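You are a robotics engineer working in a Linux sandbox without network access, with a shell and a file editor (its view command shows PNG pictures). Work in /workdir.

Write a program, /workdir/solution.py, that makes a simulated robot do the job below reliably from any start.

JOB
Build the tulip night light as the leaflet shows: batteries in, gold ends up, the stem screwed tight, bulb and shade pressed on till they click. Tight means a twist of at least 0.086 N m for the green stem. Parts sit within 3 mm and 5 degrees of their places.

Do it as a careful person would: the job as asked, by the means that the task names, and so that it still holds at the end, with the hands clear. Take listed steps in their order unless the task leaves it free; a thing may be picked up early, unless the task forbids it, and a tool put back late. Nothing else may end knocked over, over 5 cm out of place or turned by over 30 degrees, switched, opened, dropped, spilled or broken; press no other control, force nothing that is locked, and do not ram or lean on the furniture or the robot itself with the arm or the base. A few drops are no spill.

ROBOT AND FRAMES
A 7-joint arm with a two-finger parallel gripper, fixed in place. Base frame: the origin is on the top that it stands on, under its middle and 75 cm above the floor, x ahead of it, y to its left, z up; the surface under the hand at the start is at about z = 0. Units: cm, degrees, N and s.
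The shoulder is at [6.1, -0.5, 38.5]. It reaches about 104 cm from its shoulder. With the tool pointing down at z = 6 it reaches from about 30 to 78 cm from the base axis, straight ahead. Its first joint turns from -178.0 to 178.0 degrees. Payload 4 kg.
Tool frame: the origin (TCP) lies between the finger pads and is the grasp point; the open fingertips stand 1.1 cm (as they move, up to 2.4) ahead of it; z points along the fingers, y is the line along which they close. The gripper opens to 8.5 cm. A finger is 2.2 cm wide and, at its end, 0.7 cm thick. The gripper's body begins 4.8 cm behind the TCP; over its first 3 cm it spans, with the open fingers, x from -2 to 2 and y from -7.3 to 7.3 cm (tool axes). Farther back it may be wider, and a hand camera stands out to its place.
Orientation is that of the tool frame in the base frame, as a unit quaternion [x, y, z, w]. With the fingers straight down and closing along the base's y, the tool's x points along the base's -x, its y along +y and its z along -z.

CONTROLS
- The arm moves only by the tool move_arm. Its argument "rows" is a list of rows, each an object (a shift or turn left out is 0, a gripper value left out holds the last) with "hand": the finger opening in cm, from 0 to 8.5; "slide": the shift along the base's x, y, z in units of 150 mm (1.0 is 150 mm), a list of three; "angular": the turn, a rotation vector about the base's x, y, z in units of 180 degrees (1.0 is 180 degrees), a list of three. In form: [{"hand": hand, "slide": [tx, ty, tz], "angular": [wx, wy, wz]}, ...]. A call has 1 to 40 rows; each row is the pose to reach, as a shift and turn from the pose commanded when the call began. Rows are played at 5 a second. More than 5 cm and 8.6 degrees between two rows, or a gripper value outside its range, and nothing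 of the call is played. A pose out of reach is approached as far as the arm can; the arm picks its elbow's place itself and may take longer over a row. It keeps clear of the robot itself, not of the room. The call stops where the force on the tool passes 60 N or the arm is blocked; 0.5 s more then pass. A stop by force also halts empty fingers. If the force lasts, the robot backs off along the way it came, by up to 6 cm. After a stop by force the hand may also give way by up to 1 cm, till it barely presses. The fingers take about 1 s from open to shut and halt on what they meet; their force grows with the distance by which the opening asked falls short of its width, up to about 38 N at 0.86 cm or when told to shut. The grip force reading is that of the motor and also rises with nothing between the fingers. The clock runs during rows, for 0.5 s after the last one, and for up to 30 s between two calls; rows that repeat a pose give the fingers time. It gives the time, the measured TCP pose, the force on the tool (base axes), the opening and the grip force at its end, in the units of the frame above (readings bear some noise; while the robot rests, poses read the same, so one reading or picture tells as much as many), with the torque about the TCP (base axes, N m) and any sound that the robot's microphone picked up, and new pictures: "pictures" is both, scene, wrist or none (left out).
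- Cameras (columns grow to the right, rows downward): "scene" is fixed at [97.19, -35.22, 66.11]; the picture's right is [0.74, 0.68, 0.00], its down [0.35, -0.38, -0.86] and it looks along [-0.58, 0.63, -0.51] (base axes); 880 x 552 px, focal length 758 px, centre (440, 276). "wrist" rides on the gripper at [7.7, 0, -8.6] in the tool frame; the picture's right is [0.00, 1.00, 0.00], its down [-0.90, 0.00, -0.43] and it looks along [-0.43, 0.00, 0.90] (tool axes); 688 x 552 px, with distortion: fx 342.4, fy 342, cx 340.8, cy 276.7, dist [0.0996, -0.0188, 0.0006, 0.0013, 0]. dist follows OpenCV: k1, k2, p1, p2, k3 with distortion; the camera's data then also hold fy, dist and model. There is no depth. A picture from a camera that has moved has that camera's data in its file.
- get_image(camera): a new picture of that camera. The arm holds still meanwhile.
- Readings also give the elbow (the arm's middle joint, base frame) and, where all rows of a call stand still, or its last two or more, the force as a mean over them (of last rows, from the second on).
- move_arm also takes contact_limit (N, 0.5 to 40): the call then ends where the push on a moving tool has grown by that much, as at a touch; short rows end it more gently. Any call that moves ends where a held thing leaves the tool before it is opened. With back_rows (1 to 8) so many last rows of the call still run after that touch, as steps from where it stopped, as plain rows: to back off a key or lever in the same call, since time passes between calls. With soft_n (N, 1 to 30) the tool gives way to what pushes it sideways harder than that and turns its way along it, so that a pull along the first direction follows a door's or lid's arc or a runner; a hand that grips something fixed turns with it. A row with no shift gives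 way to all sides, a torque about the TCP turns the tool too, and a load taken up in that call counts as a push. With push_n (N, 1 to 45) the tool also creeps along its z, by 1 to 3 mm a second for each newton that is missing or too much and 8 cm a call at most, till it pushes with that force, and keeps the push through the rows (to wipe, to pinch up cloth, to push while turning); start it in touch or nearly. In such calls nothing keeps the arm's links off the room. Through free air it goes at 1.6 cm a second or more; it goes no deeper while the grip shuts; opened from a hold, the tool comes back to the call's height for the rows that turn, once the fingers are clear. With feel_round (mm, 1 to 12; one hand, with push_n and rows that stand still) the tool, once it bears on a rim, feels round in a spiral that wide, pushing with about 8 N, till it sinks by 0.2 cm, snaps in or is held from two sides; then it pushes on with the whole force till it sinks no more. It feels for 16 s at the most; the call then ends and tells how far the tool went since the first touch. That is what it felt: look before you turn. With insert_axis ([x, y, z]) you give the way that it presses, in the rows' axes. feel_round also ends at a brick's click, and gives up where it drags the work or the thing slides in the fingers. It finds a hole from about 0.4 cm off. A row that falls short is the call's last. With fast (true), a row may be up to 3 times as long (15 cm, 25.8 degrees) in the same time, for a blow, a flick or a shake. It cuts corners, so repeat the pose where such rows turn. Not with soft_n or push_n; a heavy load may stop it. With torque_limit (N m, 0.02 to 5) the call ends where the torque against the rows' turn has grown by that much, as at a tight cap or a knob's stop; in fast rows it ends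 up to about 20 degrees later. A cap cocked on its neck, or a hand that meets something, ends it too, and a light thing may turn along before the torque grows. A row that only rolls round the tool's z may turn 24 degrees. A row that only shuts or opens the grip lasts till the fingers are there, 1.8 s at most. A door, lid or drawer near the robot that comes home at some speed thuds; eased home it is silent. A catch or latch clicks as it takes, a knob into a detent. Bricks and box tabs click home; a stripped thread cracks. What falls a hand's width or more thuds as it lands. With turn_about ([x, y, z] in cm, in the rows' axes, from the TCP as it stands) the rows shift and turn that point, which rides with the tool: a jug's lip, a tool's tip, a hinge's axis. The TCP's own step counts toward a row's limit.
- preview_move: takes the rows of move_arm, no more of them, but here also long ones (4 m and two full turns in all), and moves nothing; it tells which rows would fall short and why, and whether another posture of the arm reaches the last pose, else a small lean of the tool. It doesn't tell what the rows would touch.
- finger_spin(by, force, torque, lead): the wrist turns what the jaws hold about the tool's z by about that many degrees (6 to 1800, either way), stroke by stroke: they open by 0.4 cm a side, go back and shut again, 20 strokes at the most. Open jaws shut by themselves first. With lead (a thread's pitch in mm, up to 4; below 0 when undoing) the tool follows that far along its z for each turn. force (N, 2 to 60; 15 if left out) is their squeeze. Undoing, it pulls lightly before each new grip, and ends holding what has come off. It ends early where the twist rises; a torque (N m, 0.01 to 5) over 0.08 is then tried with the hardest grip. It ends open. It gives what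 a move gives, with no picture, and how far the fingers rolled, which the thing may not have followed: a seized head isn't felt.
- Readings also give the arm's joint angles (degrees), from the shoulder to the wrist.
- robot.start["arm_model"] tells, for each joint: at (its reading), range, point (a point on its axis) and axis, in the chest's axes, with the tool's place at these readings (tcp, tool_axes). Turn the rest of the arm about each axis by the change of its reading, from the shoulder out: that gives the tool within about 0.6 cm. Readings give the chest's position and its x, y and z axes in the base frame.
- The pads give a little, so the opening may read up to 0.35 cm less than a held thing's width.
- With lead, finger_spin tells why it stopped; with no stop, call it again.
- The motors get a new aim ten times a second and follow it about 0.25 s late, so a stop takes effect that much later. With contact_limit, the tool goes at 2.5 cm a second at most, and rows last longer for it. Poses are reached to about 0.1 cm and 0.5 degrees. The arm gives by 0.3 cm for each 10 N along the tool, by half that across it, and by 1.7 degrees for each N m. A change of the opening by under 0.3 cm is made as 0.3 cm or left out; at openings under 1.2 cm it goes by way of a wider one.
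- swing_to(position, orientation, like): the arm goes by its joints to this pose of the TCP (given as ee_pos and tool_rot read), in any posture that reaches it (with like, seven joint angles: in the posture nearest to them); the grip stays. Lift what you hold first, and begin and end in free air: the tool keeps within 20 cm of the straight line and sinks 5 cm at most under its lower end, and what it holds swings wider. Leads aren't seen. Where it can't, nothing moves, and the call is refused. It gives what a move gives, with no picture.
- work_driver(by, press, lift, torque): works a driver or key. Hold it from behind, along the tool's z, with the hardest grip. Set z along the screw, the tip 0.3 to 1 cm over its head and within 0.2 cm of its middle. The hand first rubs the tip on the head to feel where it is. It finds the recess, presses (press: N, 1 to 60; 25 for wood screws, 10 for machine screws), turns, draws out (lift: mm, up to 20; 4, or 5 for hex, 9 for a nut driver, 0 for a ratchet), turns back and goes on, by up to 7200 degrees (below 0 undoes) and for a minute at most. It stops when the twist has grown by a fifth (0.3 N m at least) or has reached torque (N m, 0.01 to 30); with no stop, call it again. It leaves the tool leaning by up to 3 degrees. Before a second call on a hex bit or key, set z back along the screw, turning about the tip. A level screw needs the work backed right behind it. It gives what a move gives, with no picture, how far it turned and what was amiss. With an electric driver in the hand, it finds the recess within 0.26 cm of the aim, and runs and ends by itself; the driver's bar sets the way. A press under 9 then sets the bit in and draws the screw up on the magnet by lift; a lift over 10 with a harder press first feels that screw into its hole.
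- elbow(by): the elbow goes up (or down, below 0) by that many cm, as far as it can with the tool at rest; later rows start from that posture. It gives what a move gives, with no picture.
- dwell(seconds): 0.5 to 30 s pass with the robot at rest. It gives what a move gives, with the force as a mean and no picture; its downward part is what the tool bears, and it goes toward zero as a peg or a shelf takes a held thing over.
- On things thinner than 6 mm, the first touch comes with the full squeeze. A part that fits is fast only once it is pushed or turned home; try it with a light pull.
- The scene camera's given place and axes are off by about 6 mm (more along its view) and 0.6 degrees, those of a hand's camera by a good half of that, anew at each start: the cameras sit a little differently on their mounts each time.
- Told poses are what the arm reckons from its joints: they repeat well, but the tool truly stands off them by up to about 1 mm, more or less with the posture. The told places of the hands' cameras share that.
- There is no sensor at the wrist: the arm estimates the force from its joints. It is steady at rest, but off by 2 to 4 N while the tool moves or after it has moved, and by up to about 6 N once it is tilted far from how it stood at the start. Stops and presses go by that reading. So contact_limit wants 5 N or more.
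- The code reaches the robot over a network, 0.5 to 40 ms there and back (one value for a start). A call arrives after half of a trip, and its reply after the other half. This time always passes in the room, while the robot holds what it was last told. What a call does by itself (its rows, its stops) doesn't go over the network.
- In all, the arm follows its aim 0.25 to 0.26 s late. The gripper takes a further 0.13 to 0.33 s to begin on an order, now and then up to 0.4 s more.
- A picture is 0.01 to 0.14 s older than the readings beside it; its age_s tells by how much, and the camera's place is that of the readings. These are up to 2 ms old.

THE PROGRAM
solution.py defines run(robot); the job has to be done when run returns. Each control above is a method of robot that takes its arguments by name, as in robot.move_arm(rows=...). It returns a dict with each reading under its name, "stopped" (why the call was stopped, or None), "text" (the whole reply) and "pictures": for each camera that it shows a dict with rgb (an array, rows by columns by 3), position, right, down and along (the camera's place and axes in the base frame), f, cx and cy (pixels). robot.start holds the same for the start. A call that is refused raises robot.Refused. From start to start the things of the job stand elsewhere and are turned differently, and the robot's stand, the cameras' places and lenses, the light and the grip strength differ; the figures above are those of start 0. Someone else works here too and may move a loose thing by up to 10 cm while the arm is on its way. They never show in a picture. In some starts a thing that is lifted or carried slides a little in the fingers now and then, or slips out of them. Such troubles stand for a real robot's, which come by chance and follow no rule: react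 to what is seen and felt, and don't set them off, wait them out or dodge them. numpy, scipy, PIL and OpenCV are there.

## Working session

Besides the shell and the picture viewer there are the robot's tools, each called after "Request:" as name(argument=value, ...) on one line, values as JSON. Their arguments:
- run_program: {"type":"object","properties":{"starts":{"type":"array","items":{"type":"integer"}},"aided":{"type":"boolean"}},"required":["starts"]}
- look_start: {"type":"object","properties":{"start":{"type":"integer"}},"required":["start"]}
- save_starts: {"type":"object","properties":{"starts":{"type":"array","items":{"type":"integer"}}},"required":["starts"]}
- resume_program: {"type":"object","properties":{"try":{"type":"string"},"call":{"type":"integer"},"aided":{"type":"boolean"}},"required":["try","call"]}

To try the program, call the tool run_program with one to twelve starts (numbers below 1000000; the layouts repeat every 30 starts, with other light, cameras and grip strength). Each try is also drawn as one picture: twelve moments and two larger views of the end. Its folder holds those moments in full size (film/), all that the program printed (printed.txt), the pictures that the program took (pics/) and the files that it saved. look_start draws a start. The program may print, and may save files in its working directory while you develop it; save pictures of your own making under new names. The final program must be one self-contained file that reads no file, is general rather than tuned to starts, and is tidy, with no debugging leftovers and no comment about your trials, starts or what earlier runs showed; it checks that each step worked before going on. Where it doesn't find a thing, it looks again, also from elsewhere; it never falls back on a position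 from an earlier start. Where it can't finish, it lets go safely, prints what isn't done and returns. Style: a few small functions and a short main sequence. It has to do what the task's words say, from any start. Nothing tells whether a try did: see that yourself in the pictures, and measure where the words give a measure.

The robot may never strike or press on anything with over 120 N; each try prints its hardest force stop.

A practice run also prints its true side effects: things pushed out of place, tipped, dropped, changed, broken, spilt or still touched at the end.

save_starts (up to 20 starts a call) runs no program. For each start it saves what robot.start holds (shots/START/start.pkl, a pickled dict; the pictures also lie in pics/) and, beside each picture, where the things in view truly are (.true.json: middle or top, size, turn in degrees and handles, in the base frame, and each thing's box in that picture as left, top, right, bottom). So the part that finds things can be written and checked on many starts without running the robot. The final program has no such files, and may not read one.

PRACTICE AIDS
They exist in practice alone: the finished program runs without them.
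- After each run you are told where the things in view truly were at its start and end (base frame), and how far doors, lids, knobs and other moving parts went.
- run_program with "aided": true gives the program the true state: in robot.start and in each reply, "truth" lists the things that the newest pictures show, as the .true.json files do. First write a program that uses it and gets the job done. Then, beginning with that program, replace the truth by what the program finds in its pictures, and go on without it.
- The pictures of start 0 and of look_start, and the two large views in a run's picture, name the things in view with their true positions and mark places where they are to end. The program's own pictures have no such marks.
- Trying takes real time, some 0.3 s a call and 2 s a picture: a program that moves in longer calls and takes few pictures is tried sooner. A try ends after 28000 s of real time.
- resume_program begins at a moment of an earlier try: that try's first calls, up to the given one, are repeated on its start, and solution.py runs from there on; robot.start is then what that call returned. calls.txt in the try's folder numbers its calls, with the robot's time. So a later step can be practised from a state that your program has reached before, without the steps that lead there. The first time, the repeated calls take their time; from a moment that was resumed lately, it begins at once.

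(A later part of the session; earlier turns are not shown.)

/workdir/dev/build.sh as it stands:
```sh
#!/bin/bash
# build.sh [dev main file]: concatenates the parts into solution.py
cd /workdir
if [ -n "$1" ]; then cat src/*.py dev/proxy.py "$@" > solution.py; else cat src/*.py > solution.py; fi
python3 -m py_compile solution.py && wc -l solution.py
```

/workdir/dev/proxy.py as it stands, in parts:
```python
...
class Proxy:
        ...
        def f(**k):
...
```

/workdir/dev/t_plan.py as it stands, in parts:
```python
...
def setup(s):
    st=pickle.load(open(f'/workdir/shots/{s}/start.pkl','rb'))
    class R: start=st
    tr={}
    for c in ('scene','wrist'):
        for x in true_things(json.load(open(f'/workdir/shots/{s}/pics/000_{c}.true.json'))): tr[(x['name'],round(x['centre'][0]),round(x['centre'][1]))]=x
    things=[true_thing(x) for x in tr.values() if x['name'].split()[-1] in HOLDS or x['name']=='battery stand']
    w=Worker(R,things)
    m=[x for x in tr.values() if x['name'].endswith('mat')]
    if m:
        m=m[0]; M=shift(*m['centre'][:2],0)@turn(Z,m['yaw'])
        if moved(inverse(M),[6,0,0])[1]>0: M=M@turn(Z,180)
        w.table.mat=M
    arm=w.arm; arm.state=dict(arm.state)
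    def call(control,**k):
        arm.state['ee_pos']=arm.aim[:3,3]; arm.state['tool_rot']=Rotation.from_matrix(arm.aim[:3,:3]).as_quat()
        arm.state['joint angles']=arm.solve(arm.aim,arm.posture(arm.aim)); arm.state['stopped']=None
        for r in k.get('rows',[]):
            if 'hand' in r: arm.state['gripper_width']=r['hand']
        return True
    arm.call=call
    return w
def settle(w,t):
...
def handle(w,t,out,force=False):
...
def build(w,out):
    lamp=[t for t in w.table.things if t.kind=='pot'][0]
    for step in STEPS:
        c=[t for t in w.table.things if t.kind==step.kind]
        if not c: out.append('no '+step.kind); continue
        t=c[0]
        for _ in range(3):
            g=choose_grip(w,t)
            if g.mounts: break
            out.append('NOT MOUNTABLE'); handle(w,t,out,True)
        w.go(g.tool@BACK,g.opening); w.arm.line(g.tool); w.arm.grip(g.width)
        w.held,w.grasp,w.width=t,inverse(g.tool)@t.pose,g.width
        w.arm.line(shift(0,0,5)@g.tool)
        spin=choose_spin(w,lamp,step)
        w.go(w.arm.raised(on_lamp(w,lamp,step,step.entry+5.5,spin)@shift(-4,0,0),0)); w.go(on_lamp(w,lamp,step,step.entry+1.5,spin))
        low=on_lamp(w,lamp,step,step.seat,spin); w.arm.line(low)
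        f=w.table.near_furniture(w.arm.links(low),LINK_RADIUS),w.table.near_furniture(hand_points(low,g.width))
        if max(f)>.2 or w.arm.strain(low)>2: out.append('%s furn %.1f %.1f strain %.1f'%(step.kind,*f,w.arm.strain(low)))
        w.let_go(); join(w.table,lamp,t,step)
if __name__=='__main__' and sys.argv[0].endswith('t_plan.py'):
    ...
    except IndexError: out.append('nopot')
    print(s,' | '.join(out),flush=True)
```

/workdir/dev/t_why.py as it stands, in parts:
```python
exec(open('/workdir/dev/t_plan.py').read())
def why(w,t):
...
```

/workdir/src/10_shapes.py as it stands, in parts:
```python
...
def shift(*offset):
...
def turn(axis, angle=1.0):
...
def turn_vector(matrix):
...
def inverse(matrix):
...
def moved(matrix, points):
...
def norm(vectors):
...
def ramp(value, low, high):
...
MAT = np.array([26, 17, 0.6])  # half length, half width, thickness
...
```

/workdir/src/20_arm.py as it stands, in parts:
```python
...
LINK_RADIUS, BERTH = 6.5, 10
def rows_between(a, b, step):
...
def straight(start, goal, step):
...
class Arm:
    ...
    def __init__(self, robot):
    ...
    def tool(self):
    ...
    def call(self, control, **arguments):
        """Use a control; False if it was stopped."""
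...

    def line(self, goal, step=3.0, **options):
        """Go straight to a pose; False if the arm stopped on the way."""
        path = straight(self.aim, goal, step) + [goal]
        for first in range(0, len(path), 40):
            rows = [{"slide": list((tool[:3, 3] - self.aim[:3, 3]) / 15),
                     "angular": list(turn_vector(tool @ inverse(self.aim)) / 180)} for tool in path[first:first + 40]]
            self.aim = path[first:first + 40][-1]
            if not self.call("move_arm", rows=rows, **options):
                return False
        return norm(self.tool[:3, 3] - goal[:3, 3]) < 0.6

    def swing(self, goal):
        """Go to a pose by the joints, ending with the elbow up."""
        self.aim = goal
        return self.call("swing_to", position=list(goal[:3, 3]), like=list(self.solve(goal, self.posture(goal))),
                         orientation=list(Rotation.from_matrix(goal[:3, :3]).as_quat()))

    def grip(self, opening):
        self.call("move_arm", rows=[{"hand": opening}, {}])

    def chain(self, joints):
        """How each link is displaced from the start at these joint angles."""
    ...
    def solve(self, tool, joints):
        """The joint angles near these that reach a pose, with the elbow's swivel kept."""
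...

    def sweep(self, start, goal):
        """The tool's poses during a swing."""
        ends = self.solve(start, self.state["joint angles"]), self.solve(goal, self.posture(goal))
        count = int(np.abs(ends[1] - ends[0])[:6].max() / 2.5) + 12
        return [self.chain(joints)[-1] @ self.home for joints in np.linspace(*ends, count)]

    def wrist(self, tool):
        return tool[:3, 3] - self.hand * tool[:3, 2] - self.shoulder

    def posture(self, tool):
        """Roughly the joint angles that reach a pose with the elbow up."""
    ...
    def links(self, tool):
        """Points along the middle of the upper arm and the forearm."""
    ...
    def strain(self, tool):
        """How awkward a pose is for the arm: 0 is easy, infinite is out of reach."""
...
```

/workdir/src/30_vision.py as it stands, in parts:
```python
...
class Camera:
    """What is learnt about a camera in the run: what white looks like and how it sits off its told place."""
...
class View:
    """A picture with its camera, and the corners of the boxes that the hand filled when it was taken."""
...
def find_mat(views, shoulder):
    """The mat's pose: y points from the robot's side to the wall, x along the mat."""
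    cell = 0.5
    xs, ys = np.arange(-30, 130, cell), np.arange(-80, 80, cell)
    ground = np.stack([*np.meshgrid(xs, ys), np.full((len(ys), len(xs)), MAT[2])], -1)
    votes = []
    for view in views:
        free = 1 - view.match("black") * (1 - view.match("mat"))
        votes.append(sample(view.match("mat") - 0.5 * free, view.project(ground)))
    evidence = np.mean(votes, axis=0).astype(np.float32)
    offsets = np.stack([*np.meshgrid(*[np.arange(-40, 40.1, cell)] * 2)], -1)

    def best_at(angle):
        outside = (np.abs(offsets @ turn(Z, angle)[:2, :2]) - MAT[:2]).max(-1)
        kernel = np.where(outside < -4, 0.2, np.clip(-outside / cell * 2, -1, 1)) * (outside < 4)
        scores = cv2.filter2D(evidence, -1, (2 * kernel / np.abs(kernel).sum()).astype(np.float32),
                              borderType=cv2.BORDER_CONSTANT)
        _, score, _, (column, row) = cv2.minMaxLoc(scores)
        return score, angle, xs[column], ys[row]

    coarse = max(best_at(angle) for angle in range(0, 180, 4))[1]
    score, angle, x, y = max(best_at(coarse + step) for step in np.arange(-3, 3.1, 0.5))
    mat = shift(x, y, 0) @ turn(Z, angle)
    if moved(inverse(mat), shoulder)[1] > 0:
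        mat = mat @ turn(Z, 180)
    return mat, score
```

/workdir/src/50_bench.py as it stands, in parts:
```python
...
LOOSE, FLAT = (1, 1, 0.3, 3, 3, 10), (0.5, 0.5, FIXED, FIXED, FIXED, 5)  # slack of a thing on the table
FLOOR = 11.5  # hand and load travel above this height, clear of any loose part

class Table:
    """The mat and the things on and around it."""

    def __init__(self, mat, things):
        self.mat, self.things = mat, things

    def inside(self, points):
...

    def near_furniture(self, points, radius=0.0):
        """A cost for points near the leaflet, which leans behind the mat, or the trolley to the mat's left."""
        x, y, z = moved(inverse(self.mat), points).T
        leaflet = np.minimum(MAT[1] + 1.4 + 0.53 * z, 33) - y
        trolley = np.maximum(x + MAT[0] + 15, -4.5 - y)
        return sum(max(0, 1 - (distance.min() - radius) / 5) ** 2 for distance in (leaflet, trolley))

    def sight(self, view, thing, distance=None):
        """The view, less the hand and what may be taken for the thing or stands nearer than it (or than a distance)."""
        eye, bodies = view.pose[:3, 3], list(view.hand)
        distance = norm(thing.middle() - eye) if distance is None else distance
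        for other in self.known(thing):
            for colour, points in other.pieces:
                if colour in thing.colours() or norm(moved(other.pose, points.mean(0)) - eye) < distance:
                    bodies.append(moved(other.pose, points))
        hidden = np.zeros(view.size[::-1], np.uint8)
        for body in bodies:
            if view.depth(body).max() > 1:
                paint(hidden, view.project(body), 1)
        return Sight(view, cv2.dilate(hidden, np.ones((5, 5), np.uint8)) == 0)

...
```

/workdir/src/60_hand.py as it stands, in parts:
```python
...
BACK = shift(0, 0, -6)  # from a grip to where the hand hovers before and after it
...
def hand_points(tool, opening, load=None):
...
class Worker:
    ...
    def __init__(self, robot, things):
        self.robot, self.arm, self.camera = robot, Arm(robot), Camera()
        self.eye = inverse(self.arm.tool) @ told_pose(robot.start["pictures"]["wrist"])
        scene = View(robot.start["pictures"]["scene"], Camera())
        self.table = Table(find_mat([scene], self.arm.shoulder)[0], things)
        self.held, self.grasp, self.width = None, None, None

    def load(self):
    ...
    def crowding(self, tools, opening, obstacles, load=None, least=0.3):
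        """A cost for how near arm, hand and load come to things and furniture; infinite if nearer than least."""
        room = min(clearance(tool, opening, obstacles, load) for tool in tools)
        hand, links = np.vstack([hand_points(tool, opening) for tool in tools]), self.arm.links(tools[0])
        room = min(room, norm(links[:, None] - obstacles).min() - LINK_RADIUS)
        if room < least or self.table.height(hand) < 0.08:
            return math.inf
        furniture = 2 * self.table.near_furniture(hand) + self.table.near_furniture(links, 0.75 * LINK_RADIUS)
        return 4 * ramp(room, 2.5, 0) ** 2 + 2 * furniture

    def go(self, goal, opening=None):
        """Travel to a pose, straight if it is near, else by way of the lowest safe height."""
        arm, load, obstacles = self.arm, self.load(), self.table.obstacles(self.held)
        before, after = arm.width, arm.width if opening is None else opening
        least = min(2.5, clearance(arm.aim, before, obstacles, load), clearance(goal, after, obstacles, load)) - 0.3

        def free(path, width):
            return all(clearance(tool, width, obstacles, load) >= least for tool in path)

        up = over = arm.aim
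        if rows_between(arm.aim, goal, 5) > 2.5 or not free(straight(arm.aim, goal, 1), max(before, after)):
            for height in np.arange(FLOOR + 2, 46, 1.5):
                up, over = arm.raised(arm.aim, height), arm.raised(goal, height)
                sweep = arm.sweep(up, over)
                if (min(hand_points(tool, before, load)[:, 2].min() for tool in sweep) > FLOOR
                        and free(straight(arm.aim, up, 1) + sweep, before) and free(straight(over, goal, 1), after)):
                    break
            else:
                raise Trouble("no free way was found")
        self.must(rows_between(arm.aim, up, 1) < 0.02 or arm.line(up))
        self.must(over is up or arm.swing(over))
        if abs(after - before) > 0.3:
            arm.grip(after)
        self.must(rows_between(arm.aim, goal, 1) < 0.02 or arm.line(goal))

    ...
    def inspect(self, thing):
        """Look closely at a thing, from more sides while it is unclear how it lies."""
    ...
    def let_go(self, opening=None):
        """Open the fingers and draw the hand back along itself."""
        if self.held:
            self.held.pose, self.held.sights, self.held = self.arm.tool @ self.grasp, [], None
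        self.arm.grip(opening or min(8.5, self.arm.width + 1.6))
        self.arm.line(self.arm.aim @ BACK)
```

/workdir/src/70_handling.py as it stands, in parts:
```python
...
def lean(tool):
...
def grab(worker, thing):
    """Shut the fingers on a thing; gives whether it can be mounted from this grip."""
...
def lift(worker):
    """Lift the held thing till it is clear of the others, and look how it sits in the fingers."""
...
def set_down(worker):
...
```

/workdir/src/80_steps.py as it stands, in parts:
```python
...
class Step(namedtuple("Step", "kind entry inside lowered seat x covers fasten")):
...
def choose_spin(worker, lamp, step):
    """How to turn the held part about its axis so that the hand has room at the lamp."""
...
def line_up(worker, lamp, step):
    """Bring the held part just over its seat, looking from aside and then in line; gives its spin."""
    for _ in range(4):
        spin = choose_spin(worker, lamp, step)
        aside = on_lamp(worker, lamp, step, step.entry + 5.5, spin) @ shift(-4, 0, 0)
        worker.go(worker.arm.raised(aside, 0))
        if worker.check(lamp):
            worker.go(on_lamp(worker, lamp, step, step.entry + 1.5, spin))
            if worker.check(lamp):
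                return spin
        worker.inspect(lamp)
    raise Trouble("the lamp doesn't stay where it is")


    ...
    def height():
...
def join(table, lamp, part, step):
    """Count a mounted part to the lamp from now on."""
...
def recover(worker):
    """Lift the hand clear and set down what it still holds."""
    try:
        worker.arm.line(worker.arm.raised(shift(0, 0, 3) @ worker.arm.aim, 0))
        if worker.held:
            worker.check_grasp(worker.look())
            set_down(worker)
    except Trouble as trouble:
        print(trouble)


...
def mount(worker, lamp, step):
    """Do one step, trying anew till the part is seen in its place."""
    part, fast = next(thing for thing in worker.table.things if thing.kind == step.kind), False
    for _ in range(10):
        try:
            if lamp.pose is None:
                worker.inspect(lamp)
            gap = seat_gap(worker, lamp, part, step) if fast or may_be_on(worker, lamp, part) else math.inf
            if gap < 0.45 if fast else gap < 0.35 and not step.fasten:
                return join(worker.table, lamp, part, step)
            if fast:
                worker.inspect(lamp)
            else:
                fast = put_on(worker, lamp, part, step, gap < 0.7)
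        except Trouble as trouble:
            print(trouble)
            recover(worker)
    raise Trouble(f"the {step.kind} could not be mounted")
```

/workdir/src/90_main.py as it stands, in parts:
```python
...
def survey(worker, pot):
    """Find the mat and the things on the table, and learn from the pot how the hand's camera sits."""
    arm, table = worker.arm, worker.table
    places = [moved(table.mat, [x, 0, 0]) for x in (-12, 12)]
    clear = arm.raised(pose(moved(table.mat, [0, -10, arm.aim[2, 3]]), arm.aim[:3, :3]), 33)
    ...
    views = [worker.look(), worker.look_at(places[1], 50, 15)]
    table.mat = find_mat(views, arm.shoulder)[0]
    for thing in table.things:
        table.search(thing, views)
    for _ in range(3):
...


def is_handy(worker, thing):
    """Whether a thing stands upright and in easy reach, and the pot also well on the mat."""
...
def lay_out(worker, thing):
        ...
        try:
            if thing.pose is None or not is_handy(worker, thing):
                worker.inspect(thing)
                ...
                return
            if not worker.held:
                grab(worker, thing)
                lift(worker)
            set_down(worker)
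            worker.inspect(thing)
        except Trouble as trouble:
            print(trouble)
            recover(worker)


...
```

View /tmp/a.png

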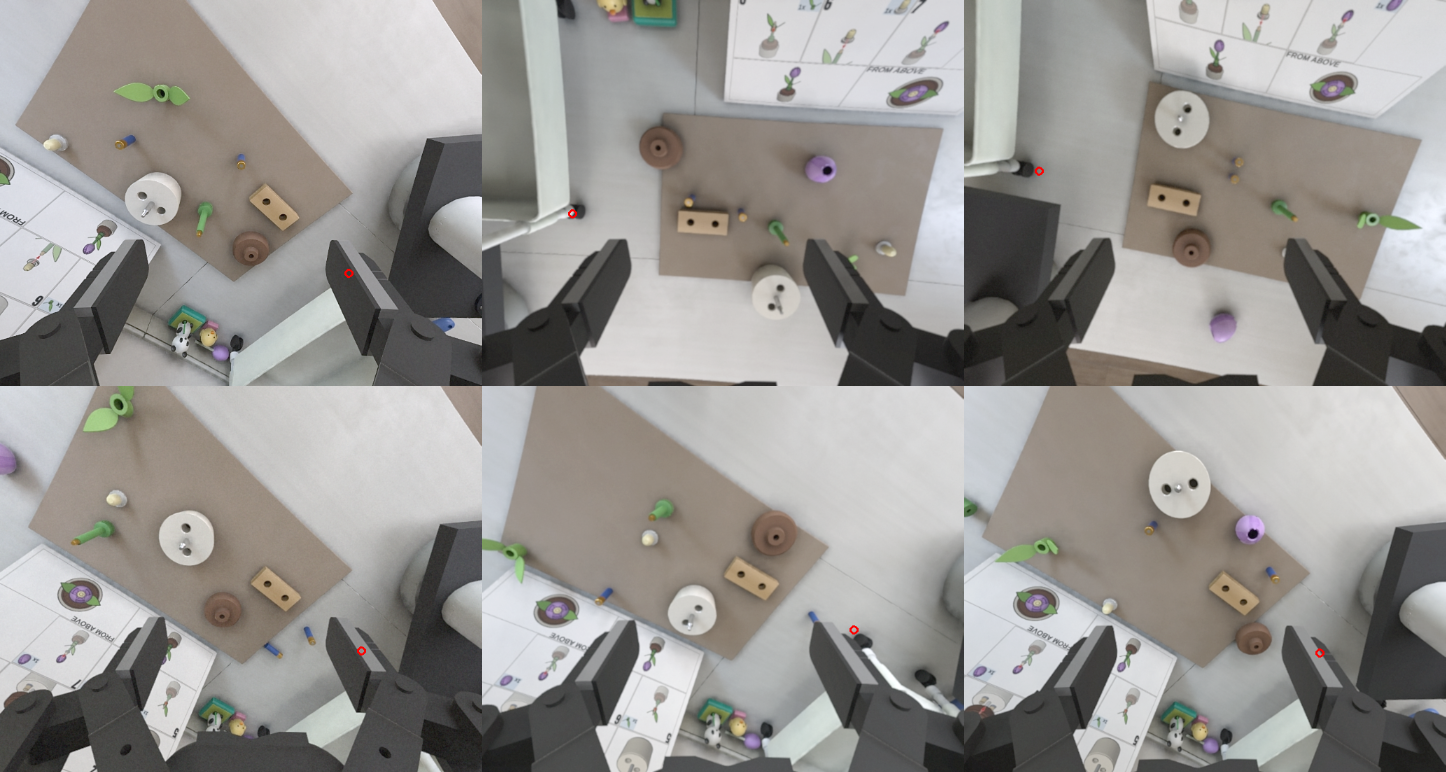

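```bash
cd /workdir; cat > dev/sub.py <<'EOF'
def sub(p,a,b):
    p='/workdir/src/'+p; s=open(p).read(); assert s.count(a)==1,(p,a,s.count(a)); open(p,'w').write(s.replace(a,b))
def between(p,a,b,new):
    p='/workdir/src/'+p; s=open(p).read(); i=s.index(a); j=s.index(b,i) if b else len(s); open(p,'w').write(s[:i]+new+s[j:])
EOF
python3 - <<'EOF'
exec(open('/workdir/dev/sub.py').read())
between('20_arm.py','    def line(self','    def grip(self','''    def line(self, goal, step=3.0, **options):
        """Go straight to a pose; False if the arm stopped on the way."""
        path = straight(self.aim, goal, max(step, norm(goal[:3, 3] - self.aim[:3, 3]) / 36)) + [goal]
        rows = [{"slide": list((tool[:3, 3] - self.aim[:3, 3]) / 15),
                 "angular": list(turn_vector(tool @ inverse(self.aim)) / 180)} for tool in path]
        self.aim = goal
        return self.call("move_arm", rows=rows, **options) and norm(self.tool[:3, 3] - goal[:3, 3]) < 0.6

    def swing(self, goal):
        """Go to a pose by the joints, in stages that keep to the sweep, ending with the elbow up."""
        for joints in self.stages(self.aim, goal, 45)[1:]:
            self.aim = self.chain(joints)[-1] @ self.home
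            if not self.call("swing_to", position=list(self.aim[:3, 3]), like=list(joints),
                             orientation=list(Rotation.from_matrix(self.aim[:3, :3]).as_quat())):
                return False
        return True

''')
between('20_arm.py','    def sweep(self','    def wrist(self','''    def stages(self, start, goal, step):
        """Joint angles along a swing, at most a step apart but for the hand's roll."""
        ends = self.solve(start, self.state["joint angles"]), self.solve(goal, self.posture(goal))
        return np.linspace(*ends, int(np.abs((ends[1] - ends[0]) * [1, 1, 1, 1, 1, 1, 0.2]).max() / step) + 2)

    def sweep(self, start, goal):
        """The tool's poses during a swing."""
        return [self.chain(joints)[-1] @ self.home for joints in self.stages(start, goal, 1.5)]

''')
between('50_bench.py','    def near_furniture(','    def sight(','''    def to_furniture(self, points):
        """How far points stay from the wall, the leaflet that leans behind the mat, and the trolley."""
        local = moved(inverse(self.mat), points)
        leaflet = np.minimum(0.88 * (MAT[1] + 1.4 + 0.53 * local[:, 2] - local[:, 1]), 33 - local[:, 1])
        beside = (local - TROLLEY)[:, :2] * [1, -1]
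        trolley = norm(np.maximum(beside, 0)) + np.minimum(beside.max(1), 0)
        return min(leaflet.min(), trolley.min() + 2)

''')
sub('50_bench.py','FLOOR = 11.5','TROLLEY = np.array([-41, -4.5, 0])  # from the mat, as near as the corner of the trolley on its left may be\nFLOOR = 11.5')
between('60_hand.py','        if room < least or','    def go(','''        gap = min(self.table.to_furniture(hand), self.table.to_furniture(links) - LINK_RADIUS + 2)
        if room < least or gap < 0 or self.table.height(hand) < 0.08:
            return math.inf
        return 4 * ramp(room, 2.5, 0) ** 2 + 10 * ramp(gap, 6, 0) ** 2

''')
sub('60_hand.py','''        scene = View(robot.start["pictures"]["scene"], Camera())
        self.table = Table(find_mat([scene], self.arm.shoulder)[0], things)
        self.held, self.grasp, self.width = None, None, None
''','''        self.table, self.held, self.grasp, self.width = Table(things), None, None, None
        self.locate_mat([View(robot.start["pictures"]["scene"], Camera())])

    def locate_mat(self, views):
        self.table.mat = find_mat(views, self.arm.shoulder)
        self.arm.shunned = moved(self.table.mat, TROLLEY)
''')
sub('50_bench.py','''    def __init__(self, mat, things):
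        self.mat, self.things = mat, things
''','''    def __init__(self, things):
        self.mat, self.things = np.eye(4), things
''')
sub('30_vision.py','''    score, angle, x, y = max(best_at(coarse + step) for step in np.arange(-3, 3.1, 0.5))
    mat = shift(x, y, 0) @ turn(Z, angle)
    if moved(inverse(mat), shoulder)[1] > 0:
        mat = mat @ turn(Z, 180)
    return mat, score

''','''    _, angle, x, y = max(best_at(coarse + step) for step in np.arange(-3, 3.1, 0.5))
    mat = shift(x, y, 0) @ turn(Z, angle)
    return mat @ turn(Z, 180) if moved(inverse(mat), shoulder)[1] > 0 else mat
''')
sub('90_main.py','table.mat = find_mat(views, arm.shoulder)[0]','worker.locate_mat(views)')
sub('60_hand.py','''        up = over = arm.aim
        if rows_between(arm.aim, goal, 5) > 2.5 or not free(straight(arm.aim, goal, 1), max(before, after)):
''','''        up = over = arm.aim
        near = rows_between(arm.aim, goal, 5) < 2.5 and abs(arm.posture(goal)[2] - arm.state["joint angles"][2]) < 15
        if not (near and free(straight(arm.aim, goal, 1), max(before, after))):
''')
between('90_main.py','            if thing.pose is None or not is_handy','            set_down(worker)','''            if not worker.held:
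                if thing.pose is None or not is_handy(worker, thing):
                    worker.inspect(thing)
                if is_handy(worker, thing):
                    return
                grab(worker, thing)
                lift(worker)
''')
sub('80_steps.py','''    part, fast = next(thing for thing in worker.table.things if thing.kind == step.kind), False
''','''    part, fast = next(thing for thing in worker.table.things if thing.kind == step.kind), False
    worker.arm.berth = BERTH + 9 * (step.fasten is screw)  # each stroke of the wrist swings the elbow to the left
''')
EOF
sed -i "s/        w.table.mat=M$/        w.table.mat=M; w.arm.shunned=moved(M,TROLLEY)/; s/        t=c\[0\]$/        t=c[0]; w.arm.berth=BERTH+9*(step.fasten is screw)/" dev/t_plan.py
python3 - <<'EOF'
p='/workdir/dev/t_plan.py'; s=open(p).read()
s=s.replace("""        f=w.table.near_furniture(w.arm.links(low),LINK_RADIUS),w.table.near_furniture(hand_points(low,g.width))
        if max(f)>.2 or w.arm.strain(low)>2: out.append('%s furn %.1f %.1f strain %.1f'%(step.kind,*f,w.arm.strain(low)))
""","""        f=w.table.to_furniture(w.arm.links(low)),w.table.to_furniture(hand_points(low,g.width))
        if f[0]<8 or f[1]<3 or w.arm.strain(low)>2: out.append('%s furn %.1f %.1f strain %.1f'%(step.kind,*f,w.arm.strain(low)))
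""")
s=s.replace("arm.state['joint angles']=arm.solve(arm.aim,arm.posture(arm.aim));","arm.state['joint angles']=arm.solve(arm.aim,k.get('like',arm.state['joint angles'])); w.worst.append((round(w.table.to_furniture(hand_points(arm.aim,arm.width)),1),round(w.table.to_furniture(arm.links(arm.aim)),1)));")
s=s.replace("    arm.call=call\n","    arm.call=call; w.worst=[]\n").replace("print(s,' | '.join(out),flush=True)","print(s,np.min(w.worst or [0],0),' | '.join(out),flush=True)")
open(p,'w').write(s)
EOF
(timeout 575 python3 dev/t_plan.py $(seq 0 14) > /tmp/p1.txt 2>&1 &) ; timeout 575 python3 dev/t_plan.py $(seq 15 29) > /tmp/p2.txt 2>&1; sleep 5; cat /tmp/p1.txt /tmp/p2.txt | sed 's/ fall -\?0.0//g'
```

```text
0 [ 2.3 11.3] battery 0>0 w1.4 lean 20>20 [1.5 1.3] | shade 0>0 w4.9 lean 30>30 [1.1 0.7]
1 [ 5.4 10.9] ring 0>0 w2.4 lean 10>10 [0.4 0.7]
2 [ 4.9 11.6] bulb 0>0 w1.8 lean 20>20 [1.0 1.0]
3 [ 3.3 13.4] shade 109>12 w4.9 lean 42>58 [0.5 0.7]
4 [5.7 9.7] cover 0>0 w3.0 lean 10>10 [0.5 1.4] | stem 0>0 w1.2 lean 40>40 [1.3 1.2] | shade 0>0 w4.9 lean 10>10 [0.7 0.8]
5 [ 3.3 16.2] battery furn 21.7 25.6 strain 2.0
6 [ 5.  10.8] shade 0>0 w4.9 lean 20>20 [0.6 0.6]
7 [4.3 9.3] shade 0>0 w4.9 lean 10>10 [0.6 0.7]
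8 [ 4.3 10.8] stem 0>0 w1.2 lean 10>10 [1.4 1.3] | shade 109>12 w4.9 lean 51>48 [0.4 1.1]
9 [ 3.2 17.8] pot 0>0 w1.0 lean 20>20 [0.8 0.9] | shade 0>0 w4.9 lean 10>10 [0.6 0.7] | NOT MOUNTABLE | stem 0>0 w1.2 lean 10>10 [1.8 1.2]
10 [5.9 9.9] shade 0>0 w4.9 lean 20>20 [0.6 0.6]
11 [ 5.3 17.1] stem 0>0 w1.2 lean 30>30 [1.3 1.2] | ring 0>0 w2.4 lean 10>10 [0.3 0.5]
12 [ 3.5 13.6] 
13 [ 3.2 11.2] battery 90>90 w1.4 lean 0>0 [0.4 3.3] | battery 90>0 w1.4 lean 30>60 [0.3 1.4] | shade 0>0 w4.9 lean 20>20 [0.6 1.7] | NOT MOUNTABLE | battery 0>0 w1.4 lean 20>20 [1.3 1.7]
14 [ 0.2 11.1] battery 0>0 w1.4 lean 20>20 [1.2 0.9] | shade 90>90 w4.9 lean 42>42 [1.1 0.7] | shade 90>0 w4.9 lean 30>60 [0.4 0.7]
15 [ 0.6 10.3] pot 0>0 w1.0 lean 0>0 [0.9 0.7] | stem 0>0 w1.2 lean 20>20 [1.5 1.3] | shade 0>0 w4.9 lean 10>10 [0.6 0.7]
16 [ 0.5 11. ] battery 0>0 w1.4 lean 20>20 [1.5 1.4] | ring 0>0 w2.4 lean 30>30 [1.5 0.6] | shade 90>0 w4.9 lean 30>60 [0.6 0.9]
17 [ 5.1 10. ] bulb 0>0 w1.8 lean 10>10 [1.1 1.5] | shade 180>109 w4.9 lean 20>51 [1.6 1.4] | shade 109>12 w4.9 lean 39>58 [0.6 0.9]
18 [ 5.8 10.8] pot 0>0 w1.0 lean 0>0 [0.9 0.7] | ring 0>0 w2.4 lean 10>10 [0.3 0.5] | bulb 0>0 w1.8 lean 20>20 [1.0 0.9] | shade 0>0 w4.9 lean 10>10 [0.7 0.6]
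19 [ 7.  14.6] pot 6>0 w1.0 lean 6>0 [1.1 0.7]
20 [ 5.1 14.9] 
21 [ 2.4 20.7] 
22 [ 4.7 19.1] 
23 [ 2.5 13. ] stem 0>0 w1.2 lean 10>10 [1.5 1.2]
24 [ 0.7 11.6] pot 7>0 w1.0 lean 7>0 [1.2 0.8] | shade 0>0 w4.9 lean 30>30 [0.6 0.7]
25 [ 1.8 13.5] shade 109>12 w4.9 lean 42>58 [0.4 0.6]
26 [ 5.6 10.8] stem 86>86 w1.2 lean 56>56 [2.3 1.3] | stem 86>0 w1.2 lean 36>50 [0.9 1.2] | bulb 0>0 w1.8 lean 10>10 [1.1 1.8] | shade 0>0 w4.9 lean 20>20 [0.6 1.7]
27 [ 6.9 12.1] pot 0>0 w1.0 lean 0>0 [0.9 0.7]
28 [ 5.2 14.7] ring 0>0 w2.4 lean 30>30 [0.3 0.6]
29 [ 0.9 11.3] battery 0>0 w1.4 lean 20>20 [1.2 1.0] | stem 96>96 w1.2 lean 26>26 [1.9 1.0] | stem 96>0 w1.2 lean 36>60 [0.6 1.3] | NOT MOUNTABLE | cover 5>0 w3.0 lean 16>20 [0.6 1.4]
```

```bash
cd /workdir; python3 - <<'EOF'
exec(open('/workdir/dev/sub.py').read())
sub('80_steps.py','''    worker.arm.berth = BERTH + 9 * (step.fasten is screw)  # each stroke of the wrist swings the elbow to the left
''','')
sub('80_steps.py','''in line; gives its spin."""
''','''in line; gives its spin."""
    worker.arm.berth = BERTH + 9 * (step.fasten is screw)  # each stroke of the wrist swings the elbow to the left
''')
sub('60_hand.py','''        self.arm.line(self.arm.aim @ BACK)''','''        self.arm.line(self.arm.aim @ BACK)
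        self.arm.berth = BERTH''')
p='/workdir/dev/t_plan.py'; s=open(p).read()
s=s.replace("t=c[0]; w.arm.berth=BERTH+9*(step.fasten is screw)","t=c[0]").replace("        spin=choose_spin(","        w.arm.berth=BERTH+9*(step.fasten is screw); spin=choose_spin(")
open(p,'w').write(s)
EOF
cat > /tmp/t.py <<'EOF'
exec(open('/workdir/dev/t_plan.py').read())
for s in map(int,sys.argv[1:]):
    w=setup(s); a=w.arm; sw=a.swing; go=w.go
    def f(t): return w.table.to_furniture(hand_points(t,a.width,w.load()))
    def swing(goal):
        S=a.sweep(a.aim,goal); d=[f(t) for t in S]
        if min(d)<2:
            t=S[int(np.argmin(d))]; P=hand_points(t,a.width,w.load()); i=np.argmin([w.table.to_furniture(p[None]) for p in P])
            print(s,'ends %.1f %.1f min %.1f'%(d[0],d[-1],min(d)),'at',moved(inverse(w.table.mat),P[i]),'local',moved(inverse(t),P[i]),w.held and w.held.kind,'lean %.0f %.0f'%(lean(S[0]),lean(S[-1])))
        return sw(goal)
    a.swing=swing; out=[]
    for t in sorted([t for t in w.table.things if t.kind!='stand'],key=lambda t:['pot','battery','cover','stem','ring','bulb','shade'].index(t.kind)): handle(w,t,out)
    build(w,out)
EOF
(python3 /tmp/t.py 14 15 16 0 3 7 > /tmp/p1.txt &); python3 /tmp/t.py 24 29 25 21 13 26; sleep 3; cat /tmp/p1.txt
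```

```text
25 ends 1.4 21.3 min -1.8 at [-18.37  34.76  34.4 ] local [-2.    7.34 -2.67] None lean 0 20
```

```bash
cd /workdir; cat > /tmp/t.py <<'EOF'
exec(open('/workdir/dev/t_plan.py').read())
for s in map(int,sys.argv[1:]):
    w=setup(s); a=w.arm; ln=a.line
    def line(t,*r,**k):
        d=w.table.to_furniture(hand_points(t,a.width,w.load()))
        if d<2:
            P=hand_points(t,a.width,w.load()); i=np.argmin([w.table.to_furniture(p[None]) for p in P])
            print(s,'%.1f'%d,'at',moved(inverse(w.table.mat),P[i]),'local',moved(inverse(t),P[i]),w.held and w.held.kind,'lean %.0f'%lean(t),sys._getframe(1).f_code.co_name,'tcp',moved(inverse(w.table.mat),t[:3,3]))
        return ln(t,*r,**k)
    a.line=line; out=[]
    for t in sorted([t for t in w.table.things if t.kind!='stand'],key=lambda t:['pot','battery','cover','stem','ring','bulb','shade'].index(t.kind)): handle(w,t,out)
    build(w,out)
EOF
(python3 /tmp/t.py 14 15 16 > /tmp/p1.txt &); python3 /tmp/t.py 24 29 25; sleep 8; cat /tmp/p1.txt
```

```text
24 0.7 at [-26.05  21.53   7.31] local [ 2.   -6.04 -1.48] None lean 0 build tcp [-22.9   16.     5.83]
29 1.1 at [31.57 19.4   4.15] local [ 4.68 -2.16  5.26] stem lean 26 handle tcp [31.13 12.55  6.82]
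29 0.9 at [ 1.95 18.15  1.53] local [-1.1  -2.7   2.25] None lean 0 build tcp [-0.57 16.69  3.77]
```

```bash
cd /workdir; sleep 10; cat /tmp/p1.txt; dev/build.sh dev/m2.py
```

```text
14 0.2 at [33.83 21.32  5.85] local [-2.   -7.34 -2.67] None lean 42 handle tcp [36.21 14.08  3.21]
15 0.6 at [-22.26  21.64   7.31] local [ 2.   -6.05 -1.48] None lean 0 build tcp [-19.3   16.     5.83]
16 0.5 at [21.03 19.8   3.63] local [ 1.   -5.42  0.62] None lean 30 handle tcp [22.3  14.4   3.67]
1464 solution.py
```

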